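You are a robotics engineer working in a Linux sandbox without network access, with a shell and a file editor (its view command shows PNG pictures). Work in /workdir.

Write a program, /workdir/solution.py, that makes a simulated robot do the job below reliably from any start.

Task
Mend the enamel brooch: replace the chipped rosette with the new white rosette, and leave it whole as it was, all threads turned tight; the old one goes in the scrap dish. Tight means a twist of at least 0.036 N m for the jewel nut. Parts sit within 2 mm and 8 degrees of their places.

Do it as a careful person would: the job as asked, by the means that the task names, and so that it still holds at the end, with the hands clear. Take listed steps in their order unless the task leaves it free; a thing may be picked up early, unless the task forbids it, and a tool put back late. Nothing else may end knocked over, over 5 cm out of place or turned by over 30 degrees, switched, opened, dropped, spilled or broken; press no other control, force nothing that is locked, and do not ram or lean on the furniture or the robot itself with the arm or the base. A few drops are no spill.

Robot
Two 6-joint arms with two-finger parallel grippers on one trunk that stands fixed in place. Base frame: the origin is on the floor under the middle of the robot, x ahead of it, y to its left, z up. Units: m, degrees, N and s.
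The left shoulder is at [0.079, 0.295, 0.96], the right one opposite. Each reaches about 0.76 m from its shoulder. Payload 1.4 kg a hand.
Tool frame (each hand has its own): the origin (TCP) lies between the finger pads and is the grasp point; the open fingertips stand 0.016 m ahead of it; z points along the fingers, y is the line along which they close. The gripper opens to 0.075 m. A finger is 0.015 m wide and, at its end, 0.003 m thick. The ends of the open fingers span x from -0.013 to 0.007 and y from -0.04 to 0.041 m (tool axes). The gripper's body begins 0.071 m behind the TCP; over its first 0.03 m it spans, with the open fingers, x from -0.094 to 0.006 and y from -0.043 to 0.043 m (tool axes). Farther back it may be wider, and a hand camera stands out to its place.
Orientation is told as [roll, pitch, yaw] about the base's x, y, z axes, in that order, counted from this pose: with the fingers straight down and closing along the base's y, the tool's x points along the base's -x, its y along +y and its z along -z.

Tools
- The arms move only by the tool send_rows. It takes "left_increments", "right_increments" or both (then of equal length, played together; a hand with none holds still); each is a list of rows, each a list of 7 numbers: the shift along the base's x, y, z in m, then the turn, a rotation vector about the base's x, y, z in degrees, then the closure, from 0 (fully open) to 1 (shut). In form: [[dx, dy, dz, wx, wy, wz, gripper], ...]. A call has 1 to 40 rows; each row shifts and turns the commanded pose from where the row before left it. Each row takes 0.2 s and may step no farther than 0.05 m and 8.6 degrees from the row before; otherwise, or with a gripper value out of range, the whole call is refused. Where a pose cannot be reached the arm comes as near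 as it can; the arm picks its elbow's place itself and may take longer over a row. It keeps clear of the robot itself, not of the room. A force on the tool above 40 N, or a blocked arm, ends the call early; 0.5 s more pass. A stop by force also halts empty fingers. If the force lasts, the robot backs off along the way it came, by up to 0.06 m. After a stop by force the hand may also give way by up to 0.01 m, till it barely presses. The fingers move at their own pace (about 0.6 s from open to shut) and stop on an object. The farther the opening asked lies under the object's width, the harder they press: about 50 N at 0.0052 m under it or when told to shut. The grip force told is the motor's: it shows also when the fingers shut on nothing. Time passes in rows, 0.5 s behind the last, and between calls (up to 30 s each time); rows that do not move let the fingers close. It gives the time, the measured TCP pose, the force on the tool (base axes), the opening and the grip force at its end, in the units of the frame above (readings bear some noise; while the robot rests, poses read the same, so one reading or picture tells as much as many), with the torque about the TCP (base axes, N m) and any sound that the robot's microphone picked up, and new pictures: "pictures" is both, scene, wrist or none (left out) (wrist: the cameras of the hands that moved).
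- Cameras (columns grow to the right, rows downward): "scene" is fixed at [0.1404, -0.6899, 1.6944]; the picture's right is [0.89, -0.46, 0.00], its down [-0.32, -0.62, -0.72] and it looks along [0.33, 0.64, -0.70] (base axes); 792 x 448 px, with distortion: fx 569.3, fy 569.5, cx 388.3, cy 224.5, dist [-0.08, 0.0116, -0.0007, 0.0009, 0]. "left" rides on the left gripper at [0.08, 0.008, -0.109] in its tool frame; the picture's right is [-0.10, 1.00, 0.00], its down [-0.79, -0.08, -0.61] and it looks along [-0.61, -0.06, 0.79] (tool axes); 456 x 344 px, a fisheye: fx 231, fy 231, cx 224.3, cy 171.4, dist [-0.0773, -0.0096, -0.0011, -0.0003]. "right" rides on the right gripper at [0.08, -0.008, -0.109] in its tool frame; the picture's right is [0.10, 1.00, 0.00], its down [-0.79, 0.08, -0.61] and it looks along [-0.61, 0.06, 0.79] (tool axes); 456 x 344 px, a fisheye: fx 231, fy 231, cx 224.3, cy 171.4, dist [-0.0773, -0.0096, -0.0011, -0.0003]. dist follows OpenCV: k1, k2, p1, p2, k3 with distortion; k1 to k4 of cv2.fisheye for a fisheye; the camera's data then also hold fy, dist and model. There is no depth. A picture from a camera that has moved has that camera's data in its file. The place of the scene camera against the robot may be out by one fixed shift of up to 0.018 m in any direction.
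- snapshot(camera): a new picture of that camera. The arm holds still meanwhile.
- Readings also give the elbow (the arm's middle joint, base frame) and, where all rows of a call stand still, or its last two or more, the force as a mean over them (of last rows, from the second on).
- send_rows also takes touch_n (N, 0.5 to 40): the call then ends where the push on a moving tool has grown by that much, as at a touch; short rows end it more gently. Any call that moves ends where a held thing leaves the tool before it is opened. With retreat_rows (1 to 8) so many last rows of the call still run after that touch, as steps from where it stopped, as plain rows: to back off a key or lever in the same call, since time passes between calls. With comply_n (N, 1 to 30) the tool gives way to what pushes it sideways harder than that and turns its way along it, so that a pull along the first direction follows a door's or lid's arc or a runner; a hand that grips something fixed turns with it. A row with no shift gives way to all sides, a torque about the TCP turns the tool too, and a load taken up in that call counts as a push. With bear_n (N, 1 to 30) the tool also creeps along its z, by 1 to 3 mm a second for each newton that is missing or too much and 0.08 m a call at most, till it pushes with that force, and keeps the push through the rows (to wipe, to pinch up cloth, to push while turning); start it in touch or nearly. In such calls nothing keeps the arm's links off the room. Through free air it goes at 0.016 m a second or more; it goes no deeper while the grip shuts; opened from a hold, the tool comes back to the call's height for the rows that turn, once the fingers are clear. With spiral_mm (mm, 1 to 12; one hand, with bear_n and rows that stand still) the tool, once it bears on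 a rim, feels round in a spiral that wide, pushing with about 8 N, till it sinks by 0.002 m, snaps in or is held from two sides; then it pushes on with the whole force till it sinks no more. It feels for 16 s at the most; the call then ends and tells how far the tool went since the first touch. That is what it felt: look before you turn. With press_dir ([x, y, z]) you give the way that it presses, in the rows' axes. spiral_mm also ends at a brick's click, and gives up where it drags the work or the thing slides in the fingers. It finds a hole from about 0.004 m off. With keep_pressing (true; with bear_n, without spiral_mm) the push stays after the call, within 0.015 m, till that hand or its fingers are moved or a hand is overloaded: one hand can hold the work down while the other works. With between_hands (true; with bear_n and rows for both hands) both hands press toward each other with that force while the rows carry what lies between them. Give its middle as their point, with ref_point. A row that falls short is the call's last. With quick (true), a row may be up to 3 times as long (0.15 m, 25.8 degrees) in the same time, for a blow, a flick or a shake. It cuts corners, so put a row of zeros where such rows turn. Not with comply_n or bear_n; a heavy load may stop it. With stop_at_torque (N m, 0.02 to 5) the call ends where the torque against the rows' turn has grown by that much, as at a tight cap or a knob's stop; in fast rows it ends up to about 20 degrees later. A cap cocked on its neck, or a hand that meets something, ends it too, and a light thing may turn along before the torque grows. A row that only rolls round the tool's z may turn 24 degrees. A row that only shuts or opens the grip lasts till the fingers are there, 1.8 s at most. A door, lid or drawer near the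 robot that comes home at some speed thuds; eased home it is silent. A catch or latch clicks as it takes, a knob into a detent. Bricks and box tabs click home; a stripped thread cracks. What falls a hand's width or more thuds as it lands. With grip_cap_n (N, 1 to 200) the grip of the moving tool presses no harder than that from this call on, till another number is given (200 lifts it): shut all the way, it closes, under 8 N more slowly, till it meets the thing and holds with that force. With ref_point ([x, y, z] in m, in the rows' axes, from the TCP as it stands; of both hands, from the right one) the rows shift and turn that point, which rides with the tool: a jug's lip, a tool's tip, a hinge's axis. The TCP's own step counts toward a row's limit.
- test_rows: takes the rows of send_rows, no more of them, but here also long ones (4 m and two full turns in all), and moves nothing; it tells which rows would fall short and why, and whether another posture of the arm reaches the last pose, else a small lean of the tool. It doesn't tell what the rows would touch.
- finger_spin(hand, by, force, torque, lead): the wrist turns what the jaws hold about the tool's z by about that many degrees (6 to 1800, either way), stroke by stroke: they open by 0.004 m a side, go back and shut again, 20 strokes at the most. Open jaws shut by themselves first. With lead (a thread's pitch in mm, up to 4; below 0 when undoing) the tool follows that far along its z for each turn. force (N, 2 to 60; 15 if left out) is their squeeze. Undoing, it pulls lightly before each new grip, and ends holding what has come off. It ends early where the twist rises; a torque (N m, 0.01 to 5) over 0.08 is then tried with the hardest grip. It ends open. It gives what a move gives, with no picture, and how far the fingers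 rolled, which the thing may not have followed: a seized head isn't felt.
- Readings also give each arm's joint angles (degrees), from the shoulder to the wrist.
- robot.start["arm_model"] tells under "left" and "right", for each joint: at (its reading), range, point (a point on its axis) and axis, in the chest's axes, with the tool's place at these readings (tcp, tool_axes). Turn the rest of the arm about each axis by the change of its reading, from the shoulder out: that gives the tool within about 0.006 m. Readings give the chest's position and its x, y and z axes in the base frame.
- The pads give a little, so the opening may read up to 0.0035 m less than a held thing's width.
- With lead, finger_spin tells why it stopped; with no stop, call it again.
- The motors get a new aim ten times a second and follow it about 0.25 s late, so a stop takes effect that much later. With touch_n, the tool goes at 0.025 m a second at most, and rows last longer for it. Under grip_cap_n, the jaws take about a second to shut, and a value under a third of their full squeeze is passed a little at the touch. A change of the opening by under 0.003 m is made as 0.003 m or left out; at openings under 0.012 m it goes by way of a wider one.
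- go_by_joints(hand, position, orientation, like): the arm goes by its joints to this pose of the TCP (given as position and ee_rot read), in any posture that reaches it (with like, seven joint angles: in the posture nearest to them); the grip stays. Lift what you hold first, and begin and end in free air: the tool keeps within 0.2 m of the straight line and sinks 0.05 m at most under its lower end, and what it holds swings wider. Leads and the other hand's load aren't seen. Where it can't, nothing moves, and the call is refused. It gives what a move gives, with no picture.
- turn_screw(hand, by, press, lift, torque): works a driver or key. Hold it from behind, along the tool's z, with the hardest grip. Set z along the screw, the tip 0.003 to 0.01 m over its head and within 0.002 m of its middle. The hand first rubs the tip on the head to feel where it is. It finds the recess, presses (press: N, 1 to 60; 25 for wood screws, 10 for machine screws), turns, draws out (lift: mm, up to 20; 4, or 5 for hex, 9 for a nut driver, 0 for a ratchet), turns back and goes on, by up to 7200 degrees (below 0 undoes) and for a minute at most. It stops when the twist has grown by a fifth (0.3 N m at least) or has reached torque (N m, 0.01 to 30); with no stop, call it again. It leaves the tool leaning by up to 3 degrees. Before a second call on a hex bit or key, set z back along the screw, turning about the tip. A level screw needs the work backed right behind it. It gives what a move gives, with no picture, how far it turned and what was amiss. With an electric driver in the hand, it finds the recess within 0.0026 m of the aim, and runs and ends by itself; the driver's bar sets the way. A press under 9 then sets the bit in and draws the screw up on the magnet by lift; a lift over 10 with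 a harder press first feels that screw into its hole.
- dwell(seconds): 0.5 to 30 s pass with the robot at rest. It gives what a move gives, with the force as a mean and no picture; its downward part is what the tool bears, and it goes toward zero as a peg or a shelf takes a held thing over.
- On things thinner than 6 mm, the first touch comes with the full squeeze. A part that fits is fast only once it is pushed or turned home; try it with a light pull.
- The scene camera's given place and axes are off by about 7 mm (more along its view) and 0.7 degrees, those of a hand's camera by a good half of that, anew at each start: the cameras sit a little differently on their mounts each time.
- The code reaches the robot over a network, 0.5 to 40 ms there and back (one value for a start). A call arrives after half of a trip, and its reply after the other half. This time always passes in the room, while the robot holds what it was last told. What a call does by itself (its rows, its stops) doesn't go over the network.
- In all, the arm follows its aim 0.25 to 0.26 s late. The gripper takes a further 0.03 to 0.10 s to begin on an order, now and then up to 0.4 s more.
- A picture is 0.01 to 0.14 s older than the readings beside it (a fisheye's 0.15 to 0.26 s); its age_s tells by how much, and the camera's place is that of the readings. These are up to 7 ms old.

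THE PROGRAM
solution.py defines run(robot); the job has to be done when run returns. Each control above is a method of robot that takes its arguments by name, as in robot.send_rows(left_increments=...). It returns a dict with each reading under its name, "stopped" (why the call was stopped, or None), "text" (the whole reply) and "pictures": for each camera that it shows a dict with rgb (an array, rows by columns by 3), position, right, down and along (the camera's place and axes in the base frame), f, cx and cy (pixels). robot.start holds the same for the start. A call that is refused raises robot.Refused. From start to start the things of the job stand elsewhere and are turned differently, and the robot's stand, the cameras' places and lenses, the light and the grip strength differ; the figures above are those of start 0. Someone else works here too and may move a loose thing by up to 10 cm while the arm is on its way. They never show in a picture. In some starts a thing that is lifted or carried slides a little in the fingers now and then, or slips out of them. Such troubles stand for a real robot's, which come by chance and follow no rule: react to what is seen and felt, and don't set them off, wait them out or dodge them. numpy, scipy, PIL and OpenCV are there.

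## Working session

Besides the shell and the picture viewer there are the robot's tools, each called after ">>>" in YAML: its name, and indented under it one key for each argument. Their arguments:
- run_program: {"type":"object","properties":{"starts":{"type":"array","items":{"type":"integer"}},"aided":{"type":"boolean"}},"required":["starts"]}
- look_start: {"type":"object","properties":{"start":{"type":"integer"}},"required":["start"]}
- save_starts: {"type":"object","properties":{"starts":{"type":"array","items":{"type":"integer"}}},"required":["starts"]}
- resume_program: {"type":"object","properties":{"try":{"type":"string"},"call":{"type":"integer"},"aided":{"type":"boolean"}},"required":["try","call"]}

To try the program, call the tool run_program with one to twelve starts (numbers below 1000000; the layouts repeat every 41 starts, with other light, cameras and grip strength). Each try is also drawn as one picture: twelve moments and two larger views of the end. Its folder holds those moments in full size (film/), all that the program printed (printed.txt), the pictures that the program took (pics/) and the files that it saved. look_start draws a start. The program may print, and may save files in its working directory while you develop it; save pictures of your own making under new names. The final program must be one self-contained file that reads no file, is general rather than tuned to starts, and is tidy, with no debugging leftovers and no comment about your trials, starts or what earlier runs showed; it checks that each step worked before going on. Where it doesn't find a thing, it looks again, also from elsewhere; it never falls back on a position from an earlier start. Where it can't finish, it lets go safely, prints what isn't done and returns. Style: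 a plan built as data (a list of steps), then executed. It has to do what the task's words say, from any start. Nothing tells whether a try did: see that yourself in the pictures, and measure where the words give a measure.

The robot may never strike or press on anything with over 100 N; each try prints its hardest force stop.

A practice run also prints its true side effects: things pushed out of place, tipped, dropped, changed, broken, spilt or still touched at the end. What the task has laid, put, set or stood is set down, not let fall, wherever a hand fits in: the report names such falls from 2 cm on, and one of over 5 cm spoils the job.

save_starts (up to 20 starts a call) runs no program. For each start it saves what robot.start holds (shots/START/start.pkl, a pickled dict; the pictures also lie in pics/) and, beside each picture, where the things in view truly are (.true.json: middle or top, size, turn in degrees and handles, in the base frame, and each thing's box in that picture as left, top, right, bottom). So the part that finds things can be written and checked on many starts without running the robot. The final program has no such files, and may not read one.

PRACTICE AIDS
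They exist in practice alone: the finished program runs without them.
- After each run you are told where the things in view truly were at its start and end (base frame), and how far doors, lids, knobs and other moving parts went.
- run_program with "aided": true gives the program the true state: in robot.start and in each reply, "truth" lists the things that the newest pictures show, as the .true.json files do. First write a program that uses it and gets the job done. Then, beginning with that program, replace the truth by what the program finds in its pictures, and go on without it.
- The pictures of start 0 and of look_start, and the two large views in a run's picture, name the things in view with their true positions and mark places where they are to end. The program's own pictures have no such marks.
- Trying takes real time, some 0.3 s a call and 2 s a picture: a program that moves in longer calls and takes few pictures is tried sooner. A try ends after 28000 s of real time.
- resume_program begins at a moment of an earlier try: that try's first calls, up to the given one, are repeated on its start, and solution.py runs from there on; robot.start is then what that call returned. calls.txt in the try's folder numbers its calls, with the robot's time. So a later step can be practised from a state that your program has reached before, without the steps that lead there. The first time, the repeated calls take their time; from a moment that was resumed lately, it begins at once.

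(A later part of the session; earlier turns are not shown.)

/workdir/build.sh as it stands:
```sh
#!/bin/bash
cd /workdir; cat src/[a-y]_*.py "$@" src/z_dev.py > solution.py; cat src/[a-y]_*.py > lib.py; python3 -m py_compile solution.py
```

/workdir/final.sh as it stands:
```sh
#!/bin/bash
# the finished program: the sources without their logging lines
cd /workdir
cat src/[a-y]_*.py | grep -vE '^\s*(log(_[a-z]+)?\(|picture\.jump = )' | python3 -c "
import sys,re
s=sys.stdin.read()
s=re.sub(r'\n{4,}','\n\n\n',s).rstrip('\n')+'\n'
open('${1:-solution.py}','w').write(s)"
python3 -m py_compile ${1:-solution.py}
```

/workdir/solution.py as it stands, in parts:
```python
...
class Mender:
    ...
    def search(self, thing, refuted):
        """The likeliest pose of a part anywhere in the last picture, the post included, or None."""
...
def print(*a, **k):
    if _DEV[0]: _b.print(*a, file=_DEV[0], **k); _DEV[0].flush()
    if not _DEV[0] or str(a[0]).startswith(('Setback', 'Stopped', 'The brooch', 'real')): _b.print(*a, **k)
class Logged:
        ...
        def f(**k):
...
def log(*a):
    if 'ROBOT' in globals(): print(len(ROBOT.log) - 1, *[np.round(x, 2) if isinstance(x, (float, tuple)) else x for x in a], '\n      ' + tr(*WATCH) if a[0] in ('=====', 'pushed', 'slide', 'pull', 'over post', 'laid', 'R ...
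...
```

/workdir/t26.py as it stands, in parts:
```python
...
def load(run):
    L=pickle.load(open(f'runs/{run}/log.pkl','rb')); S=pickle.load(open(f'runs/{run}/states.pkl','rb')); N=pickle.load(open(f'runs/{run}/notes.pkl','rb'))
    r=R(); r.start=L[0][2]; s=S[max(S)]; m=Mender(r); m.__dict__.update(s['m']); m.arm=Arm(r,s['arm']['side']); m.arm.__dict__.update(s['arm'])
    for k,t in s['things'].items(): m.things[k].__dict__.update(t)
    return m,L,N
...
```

>>> resume_program:
  try: "043_start1006"
  call: 227
  aided: true

```text
start 1006: the program ran to its end; ended at 469 s after 62 calls; force stops 0; side effects: none; picture: runs/044_start1006/film.png
truly, at the start (base frame, m): new white rosette middle [0.318, 0.225, 0.77], turned -80.0 degrees; pink rosette middle [0.358, 0.13, 0.794], turned -90.0 degrees; yellow rosette middle [0.358, 0.13, 0.8], turned -90.0 degrees; jewel nut middle [0.358, 0.13, 0.809], turned -90.0 degrees; chipped rosette middle [0.358, 0.13, 0.789], turned -90.0 degrees; scrap dish top [0.378, -0.03, 0.763], turned 180.0 degrees; scrap dish middle [0.378, -0.03, 0.768], turned -90.0 degrees; brooch back middle [0.347, 0.13, 0.791], turned -90.0 degrees; brooch board middle [0.358, 0.13, 0.766], turned -90.0 degrees; orange earring card middle [0.53, 0.35, 0.753], turned -85.0 degrees; brooch leaflet middle [0.602, 0.08, 0.883], turned -90.0 degrees; padded mailer middle [0.58, -0.22, 0.757], turned -88.0 degrees; purple earring card middle [0.615, 0.345, 0.753], turned -94.0 degrees
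truly, at the end (base frame, m): new white rosette middle [0.318, 0.225, 0.77], turned -80.0 degrees; pink rosette middle [0.284, 0.115, 0.762], turned -114.0 degrees; yellow rosette middle [0.416, 0.101, 0.762], turned -104.0 degrees; jewel nut middle [0.389, 0.189, 0.765], turned -8.0 degrees; chipped rosette middle [0.358, 0.131, 0.789], turned -101.0 degrees; scrap dish top [0.378, -0.03, 0.763], turned 180.0 degrees; brooch back middle [0.347, 0.13, 0.791], turned -90.0 degrees; brooch board middle [0.358, 0.13, 0.766], turned -90.0 degrees; scrap dish middle [0.378, -0.03, 0.768], turned -90.0 degrees; scarf middle [0.414, -0.444, 0.773], its own corners [[0.385, -0.471, 0.755], [0.335, -0.53, 0.797], [0.347, -0.358, 0.75], [0.449, -0.341, 0.75]], 23% lying open; brooch leaflet middle [0.602, 0.08, 0.883], turned -90.0 degrees; orange earring card middle [0.53, 0.35, 0.753], turned -85.0 degrees; bracelet sleeve middle [0.596, -0.365, 0.756], turned -90.0 degrees; padded mailer middle [0.58, -0.22, 0.757], turned -88.0 degrees; purple earring card middle [0.615, 0.345, 0.753], turned -94.0 degrees; bracelet sleeve middle [0.596, -0.47, 0.756], turned -90.0 degrees
real 80 cpu 2 calls 290
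```

```bash
cd /workdir; grep -n "take \|regrip\|slide\|Setback\|look" runs/044_start1006/dev.txt | head -24 | cut -c1-160; grep -B6 -A8 "regrip 4[68]\.\|regrip 3[128]\." runs/04[0-3]_*/dev.txt | grep "regrip\|take\|=====" | cut -c1-120
```

```text
3:229 look True 1.00 tip [-2.28  0.06 73.1 ] tilt 0.2 yaw -0.3 open 39.6 jump [ 0.1   0.79 -0.27] 
8:229 take pink rosette 11.53 0 
9:232 look True 1.00 tip [-2.76 -0.48 70.17] tilt 0.5 yaw 11.1 open 59.7 jump [-0.11  0.11  0.17] 
11:234 look True 1.00 tip [-2.38 -0.91 49.89] tilt 0.3 yaw 11.5 open 59.7 jump [0.14 0.01 0.57] 
15:236 look True 1.00 tip [ 0.83 -1.89 48.84] tilt 0.4 yaw 11.6 open 59.7 jump [-0.02  0.08  0.19] 
19:240 look True 0.99 tip [-0.49 -0.34 36.22] tilt 0.7 yaw 11.0 open 59.7 jump [ 0.31 -0.13  0.26] 
23:242 look True 0.99 tip [ 0.02 -0.39 33.59] tilt 0.8 yaw 11.2 open 59.7 jump [0.24 0.   0.06] 
27:243 regrip 45.5 0.71 
28:245 look True 0.99 tip [ 0.8  -2.36 33.52] tilt 0.4 yaw 11.2 open 59.7 jump [ 0.38 -0.88 -0.12] 
32:250 look True 1.00 tip [ 0.5 -1.  35.9] tilt 0.8 yaw 6.1 open 59.7 jump [ 0.21 -0.5  -0.72] 
36:255 look True 1.00 tip [ 1.89  1.2  36.09] tilt 0.8 yaw 6.7 open 59.7 jump [-0.63  0.93  0.09] 
40:258 look True 0.99 tip [ 0.32 -0.15 34.71] tilt 0.2 yaw 6.7 open 59.7 jump [ 0.29 -0.31  0.1 ] 
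44:260 look True 0.99 tip [-0.03 -0.11 34.8 ] tilt 0.2 yaw 6.7 open 39.3 jump [ 0.2  -0.15 -0.02] 
47:263 look True 0.99 tip [ 0.55  0.77 43.34] tilt 0.6 yaw 6.7 open 39.3 jump [-0.28  0.48 -0.5 ] 
50:263 slide [ 1.27  0.69 41.11] 
52:268 look True 1.00 tip [ 0.19  1.05 51.21] tilt 0.7 yaw 6.7 open 39.3 jump [-0.03  0.18 -0.42] 
55:268 slide [ 0.9   0.92 48.97] 
57:271 look True 1.00 tip [-0.   -0.05 55.92] tilt 1.2 yaw 6.2 open 39.3 jump [ 0.64 -0.29 -0.13] 
60:271 slide [ 0.73 -0.18 53.67] 
62:274 look True 1.00 tip [-75.89 -15.08  72.09] tilt 0.5 yaw 6.3 open 39.3 jump [-0.05 -0.5  -0.15] 
65:276 look True 1.00 tip [-78.   -13.84  15.91] tilt 0.4 yaw 6.3 open 39.3 jump [0.28 0.14 0.34] 
69:281 look True 0.99 tip [-76.6  -14.6    6.74] tilt 0.5 yaw 6.3 open 39.3 jump [0.42 0.18 0.31] 
73:289 look True 1.00 tip [-74.91 -13.41  73.59] tilt 1.0 yaw 6.4 open 51.2 jump [-1.54  1.19 -0.96] 
runs/040_start164/dev.txt:370 regrip 46.6 1.31 
runs/041_start297/dev.txt:291 regrip 48.1 1.03 
runs/043_start1006/dev.txt:188 regrip 32.0 0.02 
runs/043_start1006/dev.txt:193 regrip 31.7 0.39 
runs/043_start1011/dev.txt:183 regrip 38.6 1.3 
```

```bash
cd /workdir && ./build.sh && ./final.sh && cp solution.py final_v1.py && awk 'length>120' solution.py; grep -nE "\blog(_[a-z]+)?\(|truth|open\(|pickle|print\(" solution.py; wc -l solution.py; python3 -c "import solution"
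```

```text
944:        grey = np.log(cv2.GaussianBlur(picture.rgb[..., 1], (0, 0), .6) + 20)
1886:                print(f"Setback: {reason}")
1926:            print(f"Stopped, as {trouble}. Not done: " + "; ".join(title for title, *_ in PLAN[index:]) + ".")
1928:    print("The brooch is mended.")
1928 solution.py
```

>>> run_program:
  starts: [2000,2001,2002,2003,2004,2005,2006,2007,2008,2009,2010,2011]

```text
start 2000: the program ran to its end; ended at 1350 s after 982 calls; force stops 0; side effects: none; picture: runs/045_start2000/film.png
truly, at the start (base frame, m): new white rosette middle [0.418, 0.075, 0.77], turned -80.0 degrees; pink rosette middle [0.458, -0.02, 0.794], turned -90.0 degrees; yellow rosette middle [0.458, -0.02, 0.8], turned -90.0 degrees; jewel nut middle [0.458, -0.02, 0.809], turned -90.0 degrees; chipped rosette middle [0.458, -0.02, 0.789], turned -90.0 degrees; scrap dish top [0.478, -0.18, 0.763], turned 180.0 degrees; brooch back middle [0.447, -0.02, 0.791], turned -90.0 degrees; scrap dish middle [0.478, -0.18, 0.768], turned -90.0 degrees; brooch board middle [0.458, -0.02, 0.766], turned -90.0 degrees; brooch leaflet middle [0.702, -0.07, 0.883], turned -90.0 degrees
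truly, at the end (base frame, m): new white rosette middle [0.458, -0.021, 0.789], turned -91.0 degrees; pink rosette middle [0.458, -0.021, 0.794], turned -91.0 degrees; yellow rosette middle [0.458, -0.021, 0.8], turned -92.0 degrees; jewel nut middle [0.458, -0.02, 0.809], turned 32.0 degrees; chipped rosette middle [0.486, -0.174, 0.766], turned -74.0 degrees; scrap dish top [0.478, -0.18, 0.763], turned 180.0 degrees; brooch back middle [0.447, -0.02, 0.791], turned -91.0 degrees; brooch board middle [0.458, -0.02, 0.766], turned -90.0 degrees; scrap dish middle [0.478, -0.18, 0.768], turned -90.0 degrees; brooch leaflet middle [0.702, -0.07, 0.883], turned -90.0 degrees; orange earring card middle [0.63, 0.2, 0.753], turned -85.0 degrees; purple earring card middle [0.715, 0.195, 0.753], turned -94.0 degrees
truly, parts that move: postal scale tare button slides from 0 (shut) to 2 (open) mm: -0 at the start, -0 to -0 on the way, -0 at the end
Setback: the jewel nut has slid in the fingers
The brooch is mended.

start 2001: the program ran to its end; ended at 634 s after 445 calls; force stops 0; side effects: none; picture: runs/045_start2001/film.png
truly, at the start (base frame, m): new white rosette middle [0.418, 0.075, 0.77], turned -80.0 degrees; pink rosette middle [0.458, -0.02, 0.794], turned -90.0 degrees; yellow rosette middle [0.458, -0.02, 0.8], turned -90.0 degrees; jewel nut middle [0.458, -0.02, 0.809], turned -90.0 degrees; chipped rosette middle [0.458, -0.02, 0.789], turned -90.0 degrees; scrap dish top [0.478, -0.18, 0.763], turned 180.0 degrees; brooch back middle [0.447, -0.02, 0.791], turned -90.0 degrees; scrap dish middle [0.478, -0.18, 0.768], turned -90.0 degrees; brooch board middle [0.458, -0.02, 0.766], turned -90.0 degrees; orange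 earring card middle [0.63, 0.2, 0.753], turned -85.0 degrees; brooch leaflet middle [0.702, -0.07, 0.883], turned -90.0 degrees
truly, at the end (base frame, m): new white rosette middle [0.394, 0.067, 0.766], turned -47.0 degrees; pink rosette middle [0.384, -0.14, 0.762], turned -88.0 degrees; yellow rosette middle [0.383, -0.051, 0.762], turned -89.0 degrees; jewel nut middle [0.412, -0.096, 0.765], turned 9.0 degrees; chipped rosette middle [0.482, -0.181, 0.766], turned -104.0 degrees; scrap dish top [0.478, -0.18, 0.763], turned 180.0 degrees; brooch back middle [0.447, -0.02, 0.791], turned -90.0 degrees; brooch board middle [0.458, -0.02, 0.766], turned -90.0 degrees; scrap dish middle [0.478, -0.18, 0.768], turned -90.0 degrees; brooch leaflet middle [0.702, -0.07, 0.883], turned -90.0 degrees; orange earring card middle [0.63, 0.2, 0.753], turned -85.0 degrees; purple earring card middle [0.715, 0.195, 0.753], turned -94.0 degrees; padded mailer middle [0.68, -0.37, 0.757], turned -88.0 degrees
truly, parts that move: postal scale tare button slides from 0 (shut) to 2 (open) mm: -0 at the start, -0 to -0 on the way, -0 at the end
Setback: stopped in row 13 (right hand): the held thing left the tool; the commanded pose is now the measured one
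Stopped, as the new rosette is not to be seen. Not done: put the new rosette on the post; put the pink rosette on the post; put the yellow rosette on the post; start the jewel nut on its thread; turn the jewel nut tight; check the brooch and take the hand clear.

start 2002: the program ran to its end; ended at 1137 s after 810 calls; force stops 0; side effects: none; picture: runs/045_start2002/film.png
truly, at the start (base frame, m): new white rosette middle [0.418, 0.125, 0.77], turned -80.0 degrees; pink rosette middle [0.458, 0.03, 0.794], turned -90.0 degrees; yellow rosette middle [0.458, 0.03, 0.8], turned -90.0 degrees; jewel nut middle [0.458, 0.03, 0.809], turned -90.0 degrees; chipped rosette middle [0.458, 0.03, 0.789], turned -90.0 degrees; scrap dish top [0.478, -0.13, 0.763], turned 180.0 degrees; brooch back middle [0.447, 0.03, 0.791], turned -90.0 degrees; brooch board middle [0.458, 0.03, 0.766], turned -90.0 degrees; scrap dish middle [0.478, -0.13, 0.768], turned -90.0 degrees; orange earring card middle [0.63, 0.25, 0.753], turned -85.0 degrees; brooch leaflet middle [0.702, -0.02, 0.883], turned -90.0 degrees
truly, at the end (base frame, m): new white rosette middle [0.458, 0.03, 0.789], turned -86.0 degrees; pink rosette middle [0.458, 0.03, 0.794], turned -87.0 degrees; yellow rosette middle [0.458, 0.03, 0.8], turned -87.0 degrees; jewel nut middle [0.458, 0.03, 0.809], turned -63.0 degrees; chipped rosette middle [0.476, -0.128, 0.766], turned -91.0 degrees; scrap dish top [0.478, -0.13, 0.763], turned 180.0 degrees; brooch back middle [0.447, 0.03, 0.791], turned -91.0 degrees; brooch board middle [0.458, 0.03, 0.766], turned -90.0 degrees; scrap dish middle [0.478, -0.13, 0.768], turned -90.0 degrees; brooch leaflet middle [0.702, -0.02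, 0.883], turned -90.0 degrees; orange earring card middle [0.63, 0.25, 0.753], turned -85.0 degrees; purple earring card middle [0.715, 0.245, 0.753], turned -94.0 degrees; scarf middle [0.514, -0.544, 0.773], its own corners [[0.485, -0.571, 0.755], [0.435, -0.63, 0.797], [0.447, -0.458, 0.75], [0.549, -0.441, 0.75]], 23% lying open
truly, parts that move: postal scale tare button slides from 0 (shut) to 2 (open) mm: -0 at the start, -0 to -0 on the way, -0 at the end
The brooch is mended.

start 2003: the program ran to its end; ended at 1023 s after 684 calls; force stops 0; side effects: none; picture: runs/045_start2003/film.png
truly, at the start (base frame, m): new white rosette middle [0.368, 0.175, 0.77], turned -80.0 degrees; pink rosette middle [0.408, 0.08, 0.794], turned -90.0 degrees; yellow rosette middle [0.408, 0.08, 0.8], turned -90.0 degrees; jewel nut middle [0.408, 0.08, 0.809], turned -90.0 degrees; chipped rosette middle [0.408, 0.08, 0.789], turned -90.0 degrees; scrap dish top [0.428, -0.08, 0.763], turned 180.0 degrees; brooch back middle [0.397, 0.08, 0.791], turned -90.0 degrees; scrap dish middle [0.428, -0.08, 0.768], turned -90.0 degrees; brooch board middle [0.408, 0.08, 0.766], turned -90.0 degrees; brooch leaflet middle [0.646, 0.024, 0.883], turned -91.0 degrees; orange earring card middle [0.58, 0.3, 0.753], turned -85.0 degrees
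truly, at the end (base frame, m): new white rosette middle [0.408, 0.08, 0.789], turned -86.0 degrees; pink rosette middle [0.408, 0.08, 0.794], turned -87.0 degrees; yellow rosette middle [0.408, 0.08, 0.8], turned -87.0 degrees; jewel nut middle [0.408, 0.08, 0.809], turned -32.0 degrees; chipped rosette middle [0.428, -0.077, 0.766], turned -2.0 degrees; scrap dish top [0.428, -0.08, 0.763], turned 180.0 degrees; brooch back middle [0.397, 0.079, 0.791], turned -89.0 degrees; brooch board middle [0.408, 0.08, 0.766], turned -90.0 degrees; scrap dish middle [0.428, -0.08, 0.768], turned -90.0 degrees; brooch leaflet middle [0.646, 0.024, 0.883], turned -91.0 degrees; scarf middle [0.464, -0.494, 0.773], its own corners [[0.435, -0.521, 0.755], [0.385, -0.58, 0.797], [0.397, -0.408, 0.75], [0.499, -0.391, 0.75]], 23% lying open; orange earring card middle [0.58, 0.3, 0.753], turned -85.0 degrees; purple earring card middle [0.665, 0.295, 0.753], turned -94.0 degrees; padded mailer middle [0.63, -0.27, 0.757], turned -88.0 degrees; bracelet sleeve middle [0.646, -0.415, 0.756], turned -90.0 degrees
truly, parts that move: label printer power button slides from 0 (shut) to 2 (open) mm: -0 at the start, -0 to -0 on the way, -0 at the end
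Setback: stopped in row 1 (left hand): the held thing left the tool; the commanded pose is now the measured one
The brooch is mended.

start 2004: the program ran to its end; ended at 1241 s after 916 calls; force stops 0; side effects: none; picture: runs/045_start2004/film.png
truly, at the start (base frame, m): new white rosette middle [0.418, 0.175, 0.77], turned -80.0 degrees; pink rosette middle [0.458, 0.08, 0.794], turned -90.0 degrees; yellow rosette middle [0.458, 0.08, 0.8], turned -90.0 degrees; jewel nut middle [0.458, 0.08, 0.809], turned -90.0 degrees; chipped rosette middle [0.458, 0.08, 0.789], turned -90.0 degrees; scrap dish top [0.478, -0.08, 0.763], turned 180.0 degrees; brooch back middle [0.447, 0.08, 0.791], turned -90.0 degrees; brooch board middle [0.458, 0.08, 0.766], turned -90.0 degrees; scrap dish middle [0.478, -0.08, 0.768], turned -90.0 degrees; orange earring card middle [0.63, 0.3, 0.753], turned -85.0 degrees
truly, at the end (base frame, m): new white rosette middle [0.458, 0.081, 0.789], turned -90.0 degrees; pink rosette middle [0.458, 0.08, 0.794], turned -91.0 degrees; yellow rosette middle [0.458, 0.08, 0.8], turned -92.0 degrees; jewel nut middle [0.458, 0.08, 0.809], turned 29.0 degrees; chipped rosette middle [0.475, -0.075, 0.766], turned -13.0 degrees; scrap dish top [0.478, -0.08, 0.763], turned -180.0 degrees; brooch back middle [0.447, 0.08, 0.791], turned -91.0 degrees; brooch board middle [0.458, 0.08, 0.766], turned -90.0 degrees; scrap dish middle [0.478, -0.08, 0.768], turned -90.0 degrees; brooch leaflet middle [0.689, 0.032, 0.883], turned -90.0 degrees; orange earring card middle [0.63, 0.3, 0.753], turned -85.0 degrees; scarf middle [0.514, -0.494, 0.773], its own corners [[0.485, -0.521, 0.755], [0.435, -0.58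, 0.797], [0.447, -0.408, 0.75], [0.549, -0.391, 0.75]], 23% lying open; purple earring card middle [0.715, 0.295, 0.753], turned -94.0 degrees
truly, parts that move: label printer power button slides from 0 (shut) to 2 (open) mm: -0 at the start, -0 to -0 on the way, -0 at the end; label printer print button slides from 0 (shut) to 2 (open) mm: -0 at the start, -0 to -0 on the way, -0 at the end; postal scale tare button slides from 0 (shut) to 2 (open) mm: -0 at the start, -0 to -0 on the way, -0 at the end
Setback: the hand does not get to its place
The brooch is mended.

start 2005: the program ran to its end; ended at 1078 s after 738 calls; force stops 0; side effects: none; picture: runs/045_start2005/film.png
truly, at the start (base frame, m): new white rosette middle [0.318, 0.175, 0.77], turned -80.0 degrees; pink rosette middle [0.358, 0.08, 0.794], turned -90.0 degrees; yellow rosette middle [0.358, 0.08, 0.8], turned -90.0 degrees; jewel nut middle [0.358, 0.08, 0.809], turned -90.0 degrees; chipped rosette middle [0.358, 0.08, 0.789], turned -90.0 degrees; scrap dish top [0.378, -0.08, 0.763], turned 180.0 degrees; brooch back middle [0.347, 0.08, 0.791], turned -90.0 degrees; scrap dish middle [0.378, -0.08, 0.768], turned -90.0 degrees; brooch board middle [0.358, 0.08, 0.766], turned -90.0 degrees; orange earring card middle [0.53, 0.3, 0.753], turned -85.0 degrees; purple earring card middle [0.615, 0.295, 0.753], turned -94.0 degrees; brooch leaflet middle [0.602, 0.03, 0.883], turned -90.0 degrees; thank you card middle [0.6, 0.425, 0.75], turned -94.0 degrees; green earring card middle [0.7, 0.3, 0.753], turned -88.0 degrees; order slip middle [0.545, 0.57, 0.75], turned -90.0 degrees
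truly, at the end (base frame, m): new white rosette middle [0.358, 0.08, 0.789], turned -88.0 degrees; pink rosette middle [0.358, 0.08, 0.794], turned -90.0 degrees; yellow rosette middle [0.358, 0.08, 0.8], turned -90.0 degrees; jewel nut middle [0.358, 0.08, 0.809], turned -27.0 degrees; chipped rosette middle [0.376, -0.072, 0.766], turned -50.0 degrees; scrap dish top [0.378, -0.08, 0.763], turned 180.0 degrees; brooch back middle [0.347, 0.08, 0.791], turned -91.0 degrees; brooch board middle [0.358, 0.08, 0.766], turned -90.0 degrees; scrap dish middle [0.378, -0.08, 0.768], turned -90.0 degrees; brooch leaflet middle [0.602, 0.03, 0.883], turned -90.0 degrees; scarf middle [0.414, -0.494, 0.773], its own corners [[0.385, -0.521, 0.755], [0.335, -0.58, 0.797], [0.347, -0.408, 0.75], [0.449, -0.391, 0.75]], 23% lying open; orange earring card middle [0.53, 0.3, 0.753], turned -85.0 degrees; padded mailer middle [0.58, -0.27, 0.757], turned -88.0 degrees; bracelet sleeve middle [0.596, -0.415, 0.756], turned -90.0 degrees; purple earring card middle [0.615, 0.295, 0.753], turned -94.0 degrees; bracelet sleeve middle [0.596, -0.52, 0.756], turned -90.0 degrees
The brooch is mended.

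start 2006: the program ran to its end; ended at 1360 s after 981 calls; force stops 0; side effects: none; picture: runs/045_start2006/film.png
truly, at the start (base frame, m): new white rosette middle [0.468, 0.025, 0.77], turned -80.0 degrees; pink rosette middle [0.508, -0.07, 0.794], turned -90.0 degrees; yellow rosette middle [0.508, -0.07, 0.8], turned -90.0 degrees; jewel nut middle [0.508, -0.07, 0.809], turned -90.0 degrees; chipped rosette middle [0.508, -0.07, 0.789], turned -90.0 degrees; brooch back middle [0.497, -0.07, 0.791], turned -90.0 degrees; brooch board middle [0.508, -0.07, 0.766], turned -90.0 degrees; scrap dish middle [0.528, -0.23, 0.768], turned -90.0 degrees
truly, at the end (base frame, m): new white rosette middle [0.508, -0.069, 0.789], turned -89.0 degrees; pink rosette middle [0.508, -0.07, 0.794], turned -91.0 degrees; yellow rosette middle [0.508, -0.07, 0.8], turned -93.0 degrees; jewel nut middle [0.508, -0.07, 0.809], turned -51.0 degrees; chipped rosette middle [0.528, -0.224, 0.766], turned -111.0 degrees; scrap dish top [0.528, -0.23, 0.763], turned 180.0 degrees; brooch back middle [0.497, -0.07, 0.791], turned -91.0 degrees; brooch board middle [0.508, -0.07, 0.766], turned -90.0 degrees; scrap dish middle [0.528, -0.23, 0.768], turned -90.0 degrees; brooch leaflet middle [0.752, -0.12, 0.883], turned -90.0 degrees; orange earring card middle [0.68, 0.15, 0.753], turned -85.0 degrees; purple earring card middle [0.765, 0.145, 0.753], turned -94.0 degrees
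Setback: the jewel nut is not where it was
The brooch is mended.

start 2007: the program ran to its end; ended at 1359 s after 985 calls; force stops 0; side effects: none; picture: runs/045_start2007/film.png
truly, at the start (base frame, m): new white rosette middle [0.468, 0.025, 0.77], turned -80.0 degrees; pink rosette middle [0.508, -0.07, 0.794], turned -90.0 degrees; yellow rosette middle [0.508, -0.07, 0.8], turned -90.0 degrees; jewel nut middle [0.508, -0.07, 0.809], turned -90.0 degrees; chipped rosette middle [0.508, -0.07, 0.789], turned -90.0 degrees; scrap dish top [0.528, -0.23, 0.763], turned 180.0 degrees; brooch back middle [0.497, -0.07, 0.791], turned -90.0 degrees; brooch board middle [0.508, -0.07, 0.766], turned -90.0 degrees; scrap dish middle [0.528, -0.23, 0.768], turned -90.0 degrees
truly, at the end (base frame, m): new white rosette middle [0.508, -0.071, 0.789], turned -88.0 degrees; pink rosette middle [0.508, -0.071, 0.794], turned -88.0 degrees; yellow rosette middle [0.508, -0.071, 0.8], turned -90.0 degrees; jewel nut middle [0.508, -0.071, 0.809], turned -1.0 degrees; chipped rosette middle [0.527, -0.23, 0.766], turned -111.0 degrees; scrap dish top [0.528, -0.23, 0.763], turned 180.0 degrees; brooch back middle [0.497, -0.071, 0.791], turned -90.0 degrees; brooch board middle [0.508, -0.07, 0.766], turned -90.0 degrees; scrap dish middle [0.528, -0.23, 0.768], turned -90.0 degrees; brooch leaflet middle [0.752, -0.12, 0.883], turned -90.0 degrees; orange earring card middle [0.68, 0.15, 0.753], turned -85.0 degrees; purple earring card middle [0.765, 0.145, 0.753], turned -94.0 degrees
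truly, parts that move: postal scale tare button slides from 0 (shut) to 2 (open) mm: -0 at the start, -0 to -0 on the way, -0 at the end
The brooch is mended.

start 2008: the program ran to its end; ended at 1477 s after 1151 calls; force stops 0; side effects: none; picture: runs/045_start2008/film.png
truly, at the start (base frame, m): new white rosette middle [0.418, 0.125, 0.77], turned -80.0 degrees; pink rosette middle [0.458, 0.03, 0.794], turned -90.0 degrees; yellow rosette middle [0.458, 0.03, 0.8], turned -90.0 degrees; jewel nut middle [0.458, 0.03, 0.809], turned -90.0 degrees; chipped rosette middle [0.458, 0.03, 0.789], turned -90.0 degrees; scrap dish top [0.478, -0.13, 0.763], turned 180.0 degrees; brooch back middle [0.447, 0.03, 0.791], turned -90.0 degrees; scrap dish middle [0.478, -0.13, 0.768], turned -90.0 degrees; brooch board middle [0.458, 0.03, 0.766], turned -90.0 degrees; brooch leaflet middle [0.689, -0.026, 0.883], turned -90.0 degrees; orange earring card middle [0.63, 0.25, 0.753], turned -85.0 degrees
truly, at the end (base frame, m): new white rosette middle [0.458, 0.03, 0.789], turned -90.0 degrees; pink rosette middle [0.458, 0.03, 0.794], turned -91.0 degrees; yellow rosette middle [0.458, 0.029, 0.8], turned -95.0 degrees; jewel nut middle [0.458, 0.03, 0.809], turned -79.0 degrees; chipped rosette middle [0.48, -0.138, 0.766], turned -137.0 degrees; scrap dish top [0.478, -0.13, 0.763], turned 180.0 degrees; brooch back middle [0.447, 0.03, 0.791], turned -91.0 degrees; brooch board middle [0.458, 0.03, 0.766], turned -90.0 degrees; scrap dish middle [0.478, -0.13, 0.768], turned -90.0 degrees; brooch leaflet middle [0.689, -0.026, 0.883], turned -90.0 degrees; orange earring card middle [0.63, 0.25, 0.753], turned -85.0 degrees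; scarf middle [0.514, -0.544, 0.773], its own corners [[0.485, -0.571, 0.755], [0.435, -0.63, 0.797], [0.447, -0.458, 0.75], [0.549, -0.441, 0.75]], 23% lying open; purple earring card middle [0.715, 0.245, 0.753], turned -94.0 degrees
Setback: the pink rosette is not where it was
The brooch is mended.

start 2009: the program ran to its end; ended at 1262 s after 926 calls; force stops 0; side effects: none; picture: runs/045_start2009/film.png
truly, at the start (base frame, m): new white rosette middle [0.468, 0.175, 0.77], turned -80.0 degrees; pink rosette middle [0.508, 0.08, 0.794], turned -90.0 degrees; yellow rosette middle [0.508, 0.08, 0.8], turned -90.0 degrees; jewel nut middle [0.508, 0.08, 0.809], turned -90.0 degrees; chipped rosette middle [0.508, 0.08, 0.789], turned -90.0 degrees; scrap dish top [0.528, -0.08, 0.763], turned 180.0 degrees; brooch back middle [0.497, 0.08, 0.791], turned -90.0 degrees; brooch board middle [0.508, 0.08, 0.766], turned -90.0 degrees; scrap dish middle [0.528, -0.08, 0.768], turned -90.0 degrees
truly, at the end (base frame, m): new white rosette middle [0.508, 0.08, 0.789], turned -90.0 degrees; pink rosette middle [0.508, 0.08, 0.794], turned -91.0 degrees; yellow rosette middle [0.508, 0.08, 0.8], turned -92.0 degrees; jewel nut middle [0.508, 0.08, 0.809], turned -42.0 degrees; chipped rosette middle [0.525, -0.076, 0.766], turned -84.0 degrees; scrap dish top [0.528, -0.08, 0.763], turned 180.0 degrees; brooch back middle [0.497, 0.08, 0.791], turned -91.0 degrees; brooch board middle [0.508, 0.08, 0.766], turned -90.0 degrees; scrap dish middle [0.528, -0.08, 0.768], turned -90.0 degrees; brooch leaflet middle [0.752, 0.03, 0.883], turned -90.0 degrees; orange earring card middle [0.68, 0.3, 0.753], turned -85.0 degrees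; scarf middle [0.564, -0.494, 0.773], its own corners [[0.535, -0.521, 0.755], [0.485, -0.58, 0.797], [0.497, -0.408, 0.75], [0.599, -0.391, 0.75]], 23% lying open; purple earring card middle [0.765, 0.295, 0.753], turned -94.0 degrees
Setback: stopped in row 11 (left hand): the held thing left the tool; the commanded pose is now the measured one
The brooch is mended.

start 2010: the program ran to its end; ended at 1486 s after 1146 calls; force stops 0; side effects: none; picture: runs/045_start2010/film.png
truly, at the start (base frame, m): new white rosette middle [0.418, 0.025, 0.77], turned -80.0 degrees; pink rosette middle [0.458, -0.07, 0.794], turned -90.0 degrees; yellow rosette middle [0.458, -0.07, 0.8], turned -90.0 degrees; jewel nut middle [0.458, -0.07, 0.809], turned -90.0 degrees; chipped rosette middle [0.458, -0.07, 0.789], turned -90.0 degrees; scrap dish top [0.478, -0.23, 0.763], turned 180.0 degrees; brooch back middle [0.447, -0.07, 0.791], turned -90.0 degrees; brooch board middle [0.458, -0.07, 0.766], turned -90.0 degrees; scrap dish middle [0.478, -0.23, 0.768], turned -90.0 degrees; brooch leaflet middle [0.702, -0.12, 0.883], turned -90.0 degrees; orange earring card middle [0.63, 0.15, 0.753], turned -85.0 degrees
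truly, at the end (base frame, m): new white rosette middle [0.458, -0.07, 0.789], turned -90.0 degrees; pink rosette middle [0.458, -0.07, 0.794], turned -89.0 degrees; yellow rosette middle [0.458, -0.07, 0.8], turned -90.0 degrees; jewel nut middle [0.458, -0.07, 0.809], turned 19.0 degrees; chipped rosette middle [0.48, -0.232, 0.766], turned -111.0 degrees; scrap dish top [0.478, -0.23, 0.763], turned 180.0 degrees; brooch back middle [0.447, -0.07, 0.791], turned -89.0 degrees; brooch board middle [0.458, -0.07, 0.766], turned -90.0 degrees; scrap dish middle [0.478, -0.23, 0.768], turned -90.0 degrees; brooch leaflet middle [0.702, -0.12, 0.883], turned -90.0 degrees; orange earring card middle [0.63, 0.15, 0.753], turned -85.0 degrees; purple earring card middle [0.715, 0.145, 0.753], turned -94.0 degrees
truly, parts that move: postal scale tare button slides from 0 (shut) to 2 (open) mm: -0 at the start, -0 to -0 on the way, -0 at the end
Setback: stopped in row 8 (right hand): the held thing left the tool; the commanded pose is now the measured one
Setback: stopped in row 1 (right hand): the held thing left the tool; the commanded pose is now the measured one
Setback: the hand does not get to its place
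The brooch is mended.

start 2011: the program ran to its end; ended at 1073 s after 725 calls; force stops 0; side effects: none; picture: runs/045_start2011/film.png
truly, at the start (base frame, m): new white rosette middle [0.368, 0.125, 0.77], turned -80.0 degrees; pink rosette middle [0.408, 0.03, 0.794], turned -90.0 degrees; yellow rosette middle [0.408, 0.03, 0.8], turned -90.0 degrees; jewel nut middle [0.408, 0.03, 0.809], turned -90.0 degrees; chipped rosette middle [0.408, 0.03, 0.789], turned -90.0 degrees; scrap dish top [0.428, -0.13, 0.763], turned 180.0 degrees; scrap dish middle [0.428, -0.13, 0.768], turned -90.0 degrees; brooch back middle [0.397, 0.03, 0.791], turned -90.0 degrees; brooch board middle [0.408, 0.03, 0.766], turned -90.0 degrees; orange earring card middle [0.58, 0.25, 0.753], turned -85.0 degrees; brooch leaflet middle [0.652, -0.02, 0.883], turned -90.0 degrees; padded mailer middle [0.63, -0.32, 0.757], turned -88.0 degrees; purple earring card middle [0.665, 0.245, 0.753], turned -94.0 degrees
truly, at the end (base frame, m): new white rosette middle [0.408, 0.03, 0.789], turned -90.0 degrees; pink rosette middle [0.408, 0.029, 0.794], turned -90.0 degrees; yellow rosette middle [0.408, 0.029, 0.8], turned -91.0 degrees; jewel nut middle [0.408, 0.03, 0.809], turned -22.0 degrees; chipped rosette middle [0.428, -0.128, 0.766], turned -49.0 degrees; scrap dish top [0.428, -0.13, 0.763], turned 180.0 degrees; brooch back middle [0.397, 0.03, 0.791], turned -91.0 degrees; brooch board middle [0.408, 0.03, 0.766], turned -90.0 degrees; scrap dish middle [0.428, -0.13, 0.768], turned -90.0 degrees; brooch leaflet middle [0.652, -0.02, 0.883], turned -90.0 degrees; orange earring card middle [0.58, 0.25, 0.753], turned -85.0 degrees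; scarf middle [0.464, -0.544, 0.773], its own corners [[0.435, -0.571, 0.755], [0.385, -0.63, 0.797], [0.397, -0.458, 0.75], [0.499, -0.441, 0.75]], 23% lying open; purple earring card middle [0.665, 0.245, 0.753], turned -94.0 degrees; padded mailer middle [0.63, -0.32, 0.757], turned -88.0 degrees
The brooch is mended.
```

```bash
cd /workdir; ls runs/045_start2001 runs/045_start2001/pics | tail -30; tail -45 runs/045_start2001/calls.txt | tr '\n' ';'
```

```text
455_right.json
455_right.png
458_right.json
458_right.png
460_right.json
460_right.png
462_right.json
462_right.png
464_right.json
464_right.png
466_right.json
466_right.png
468_right.json
468_right.png
470_right.json
470_right.png
472_right.json
472_right.png
474_right.json
474_right.png
477_right.json
477_right.png
479_right.json
479_right.png
481_right.json
481_right.png
483_right.json
483_right.png
486_right.json
486_right.png
401 566.2 s send_rows;402 566.2 s snapshot;403 567.1 s send_rows;404 568.1 s send_rows;405 569.0 s send_rows;406 569.9 s send_rows;407 569.9 s snapshot;408 572.7 s send_rows;409 572.7 s snapshot;410 577.0 s send_rows;411 577.7 s go_by_joints;412 578.8 s send_rows;413 580.0 s send_rows;414 582.5 s send_rows;415 582.5 s snapshot;416 585.9 s send_rows;417 585.9 s snapshot;418 588.2 s send_rows;419 588.2 s snapshot;420 590.9 s send_rows;421 590.9 s snapshot;422 596.6 s send_rows;423 596.6 s snapshot;424 599.0 s send_rows;425 599.0 s snapshot;426 601.8 s send_rows;427 601.8 s snapshot;428 605.5 s send_rows;429 605.5 s snapshot;430 610.4 s send_rows;431 610.4 s snapshot;432 613.9 s send_rows;433 613.9 s snapshot;434 617.8 s send_rows;435 617.8 s snapshot;436 620.1 s send_rows;437 620.1 s snapshot;438 623.2 s send_rows;439 623.2 s snapshot;440 627.5 s send_rows;441 627.5 s snapshot;442 629.6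 s send_rows;443 632.0 s send_rows;444 632.0 s snapshot;445 633.6 s send_rows;
```

View /workdir/runs/045_start2001/film.png

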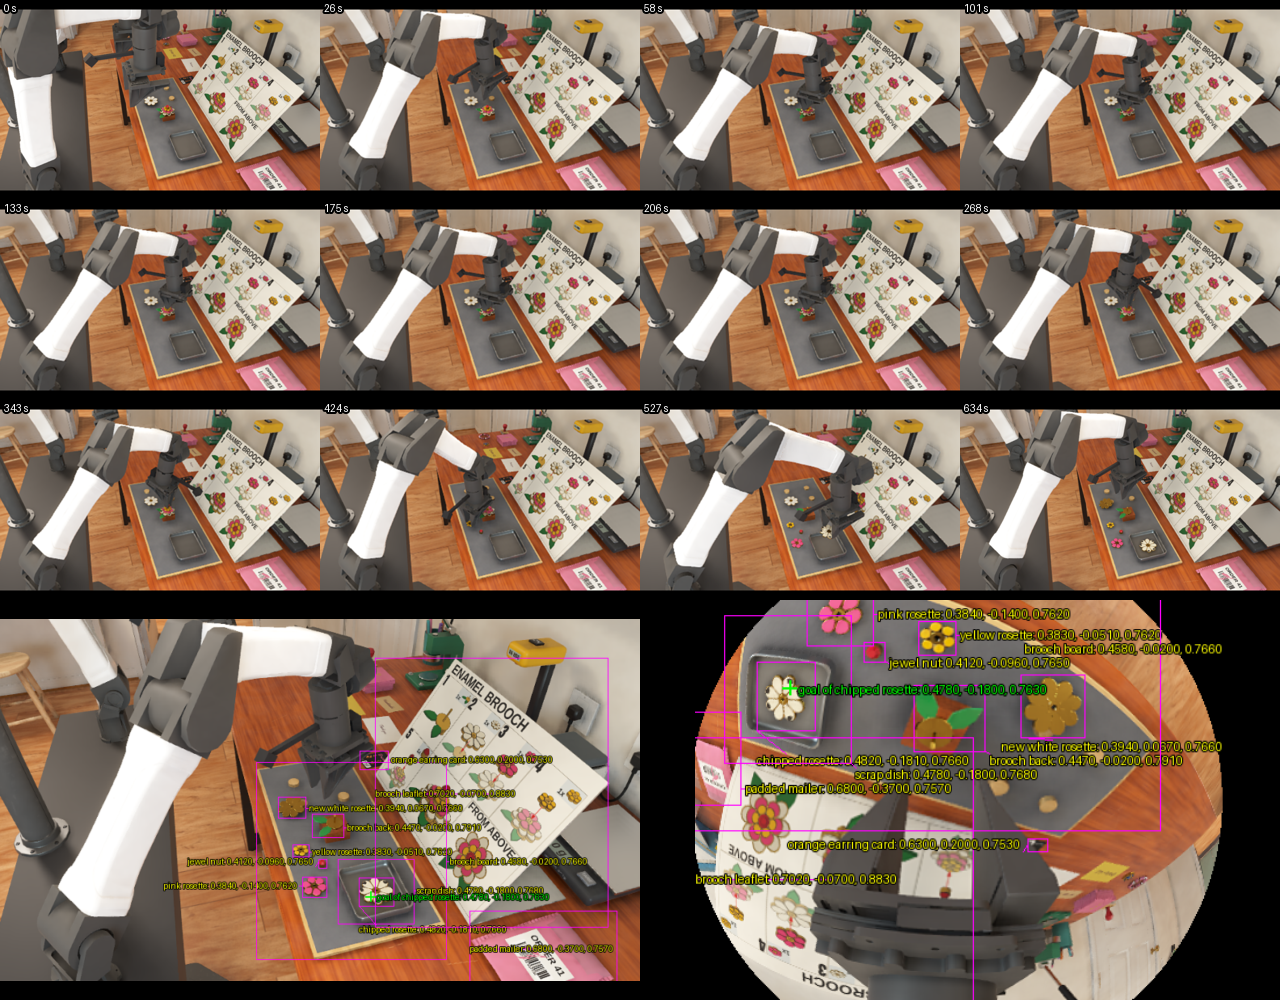

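```bash
cd /workdir && cmp solution.py final_v1.py && echo same; python3 - <<'EOF'
import glob,re,pickle,collections,os
n=sl=0; ends=collections.Counter(); flips=[]
for d in sorted(glob.glob('runs/0[34][0-9]_*')):
    k=int(d[5:8])
    if k<33 or k==44 or not os.path.exists(d+'/printed.txt'): continue
    t=open(d+'/printed.txt').read()
    if 'mended' not in t and 'Stopped' not in t: continue
    n+=1; sl+=len(re.findall('left the tool|slipped out',t))
    m=re.search(r'Stopped, as (.*?)\. Not',t)
    if m: ends[m.group(1)]+=1; print(d[5:],m.group(1))
    if os.path.exists(d+'/dev.txt'):
        for part,tilt in re.findall(r'(\w+) \[[^\]]*\] y-?\d+ t(\d+)',open(d+'/dev.txt').read()):
            if int(tilt)>70 and (d[5:],part) not in [f[:2] for f in flips]: flips.append((d[5:],part,tilt))
print(n,'tries',sl,'slips',flips)
EOF
python3 -c "
import pickle
s=pickle.load(open('/workdir/runs/043_start1000/log.pkl','rb'))[0][2]
print(s['arm_model']['left']['range'])"
```

```text
same
033_start106 the new rosette is not to be seen
033_start113 the hand does not get to its place
033_start123 the hand does not get to its place
033_start126 the hand does not get to its place
033_start127 the new rosette is not where it was
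034_start128 the place is out of the arm's reach
036_start106 the new rosette is out of the arm's reach
036_start113 the chipped rosette is out of the arm's reach
036_start123 the fingers missed the jewel nut
036_start125 the new rosette is out of the arm's reach
036_start128 the hand does not get to its place
036_start132 the new rosette is out of the arm's reach
036_start137 the chipped rosette is not where it was
037_start113 the chipped rosette is not to be seen
037_start132 the chipped rosette is not where it was
037_start133 stopped in row 6 (left hand): the held thing left the tool; the commanded pose is now the measured one
039_start164 the jewel nut is not to be seen
040_start188 the pink rosette is out of the arm's reach
040_start229 the jewel nut has slid in the fingers
040_start256 the chipped rosette is not to be seen
041_start270 the hand does not get to its place
043_start1006 the hand does not get to its place
045_start2001 the new rosette is not to be seen
103 tries 24 slips [('035_start125', 'yellow', '180'), ('035_start127', 'yellow', '180'), ('035_start127', 'pink', '172'), ('035_start128', 'yellow', '180'), ('035_start130', 'jewel', '90'), ('035_start130', 'yellow', '180'), ('035_start130', 'chipped', '180'), ('035_start131', 'jewel', '90'), ('035_start132', 'jewel', '90'), ('035_start132', 'pink', '180'), ('035_start137', 'jewel', '90'), ('035_start137', 'yellow', '180'), ('037_start133', 'back', '76'), ('039_start164', 'jewel', '104'), ('039_start164', 'yellow', '93'), ('039_start164', 'pink', '95'), ('039_start164', 'new', '97'), ('039_start164', 'back', '104'), ('041_start270', 'jewel', '85'), ('041_start270', 'yellow', '71'), ('041_start270', 'pink', '78'), ('041_start270', 'new', '79'), ('041_start270', 'back', '85')]
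[[-148.0, 173.0], [-88.0, 118.0], [0.0, 0.0], [2.0, 175.0], [-88.0, 88.0], [2.0, 178.0], [-118.0, 118.0]]
```

View /workdir/runs/045_start2010/film.png

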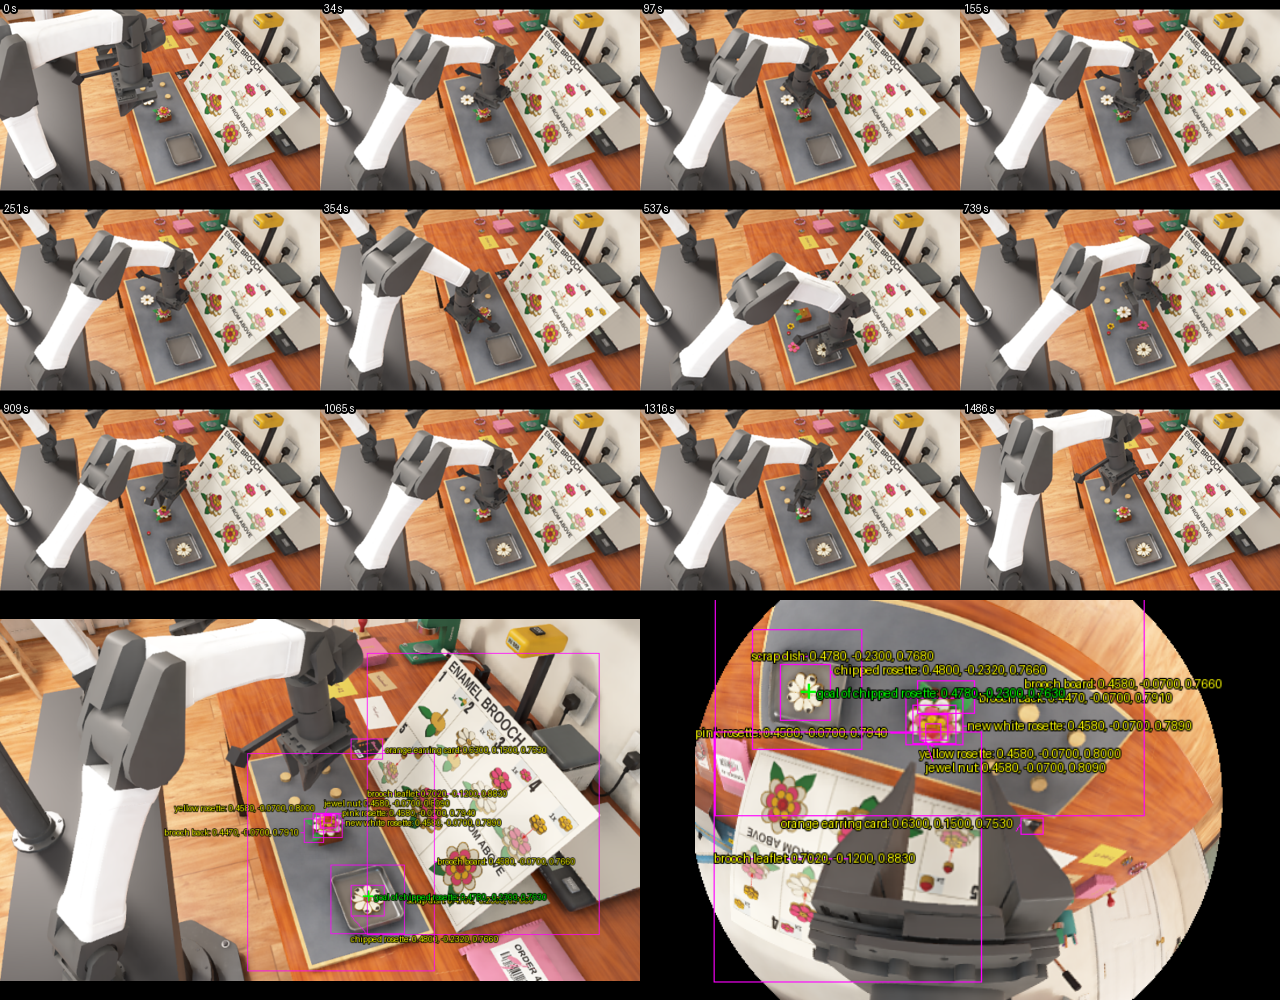

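```bash
cd /workdir && cmp solution.py final_v1.py && echo "solution.py is the tested file"; grep -niE "trial|earlier run|start [0-9]|debug|todo|truth" solution.py; grep -E "^(import|from) " solution.py; tail -29 solution.py
```

```text
solution.py is the tested file
from contextlib import suppress
from itertools import product
import cv2
import numpy as np
from scipy.spatial.transform import Rotation

ATTEMPTS = 9
PLAN = [
    ("find the board", Mender.choose_arm),
    ("measure the brooch and find the new rosette and the dish", Mender.survey),
    ("unscrew the jewel nut and lay it aside", Mender.lay_aside, "jewel nut"),
    ("lay the yellow rosette aside", Mender.lay_aside, "yellow rosette"),
    ("lay the pink rosette aside", Mender.lay_aside, "pink rosette"),
    ("put the chipped rosette in the scrap dish", Mender.scrap, "chipped rosette"),
    ("put the new rosette on the post", Mender.thread_on, "new rosette"),
    ("put the pink rosette on the post", Mender.thread_on, "pink rosette"),
    ("put the yellow rosette on the post", Mender.thread_on, "yellow rosette"),
    ("start the jewel nut on its thread", Mender.screw_on),
    ("turn the jewel nut tight", Mender.tighten),
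    ("check the brooch and take the hand clear", Mender.inspect),
]


def run(robot):
    mender = Mender(robot)
    for index, (_, *step) in enumerate(PLAN):
        try:
            mender.carry_out(*step)
        except (Trouble, robot.Refused) as trouble:
            if mender.arm:
                mender.give_up()
            print(f"Stopped, as {trouble}. Not done: " + "; ".join(title for title, *_ in PLAN[index:]) + ".")
            return
    print("The brooch is mended.")
```

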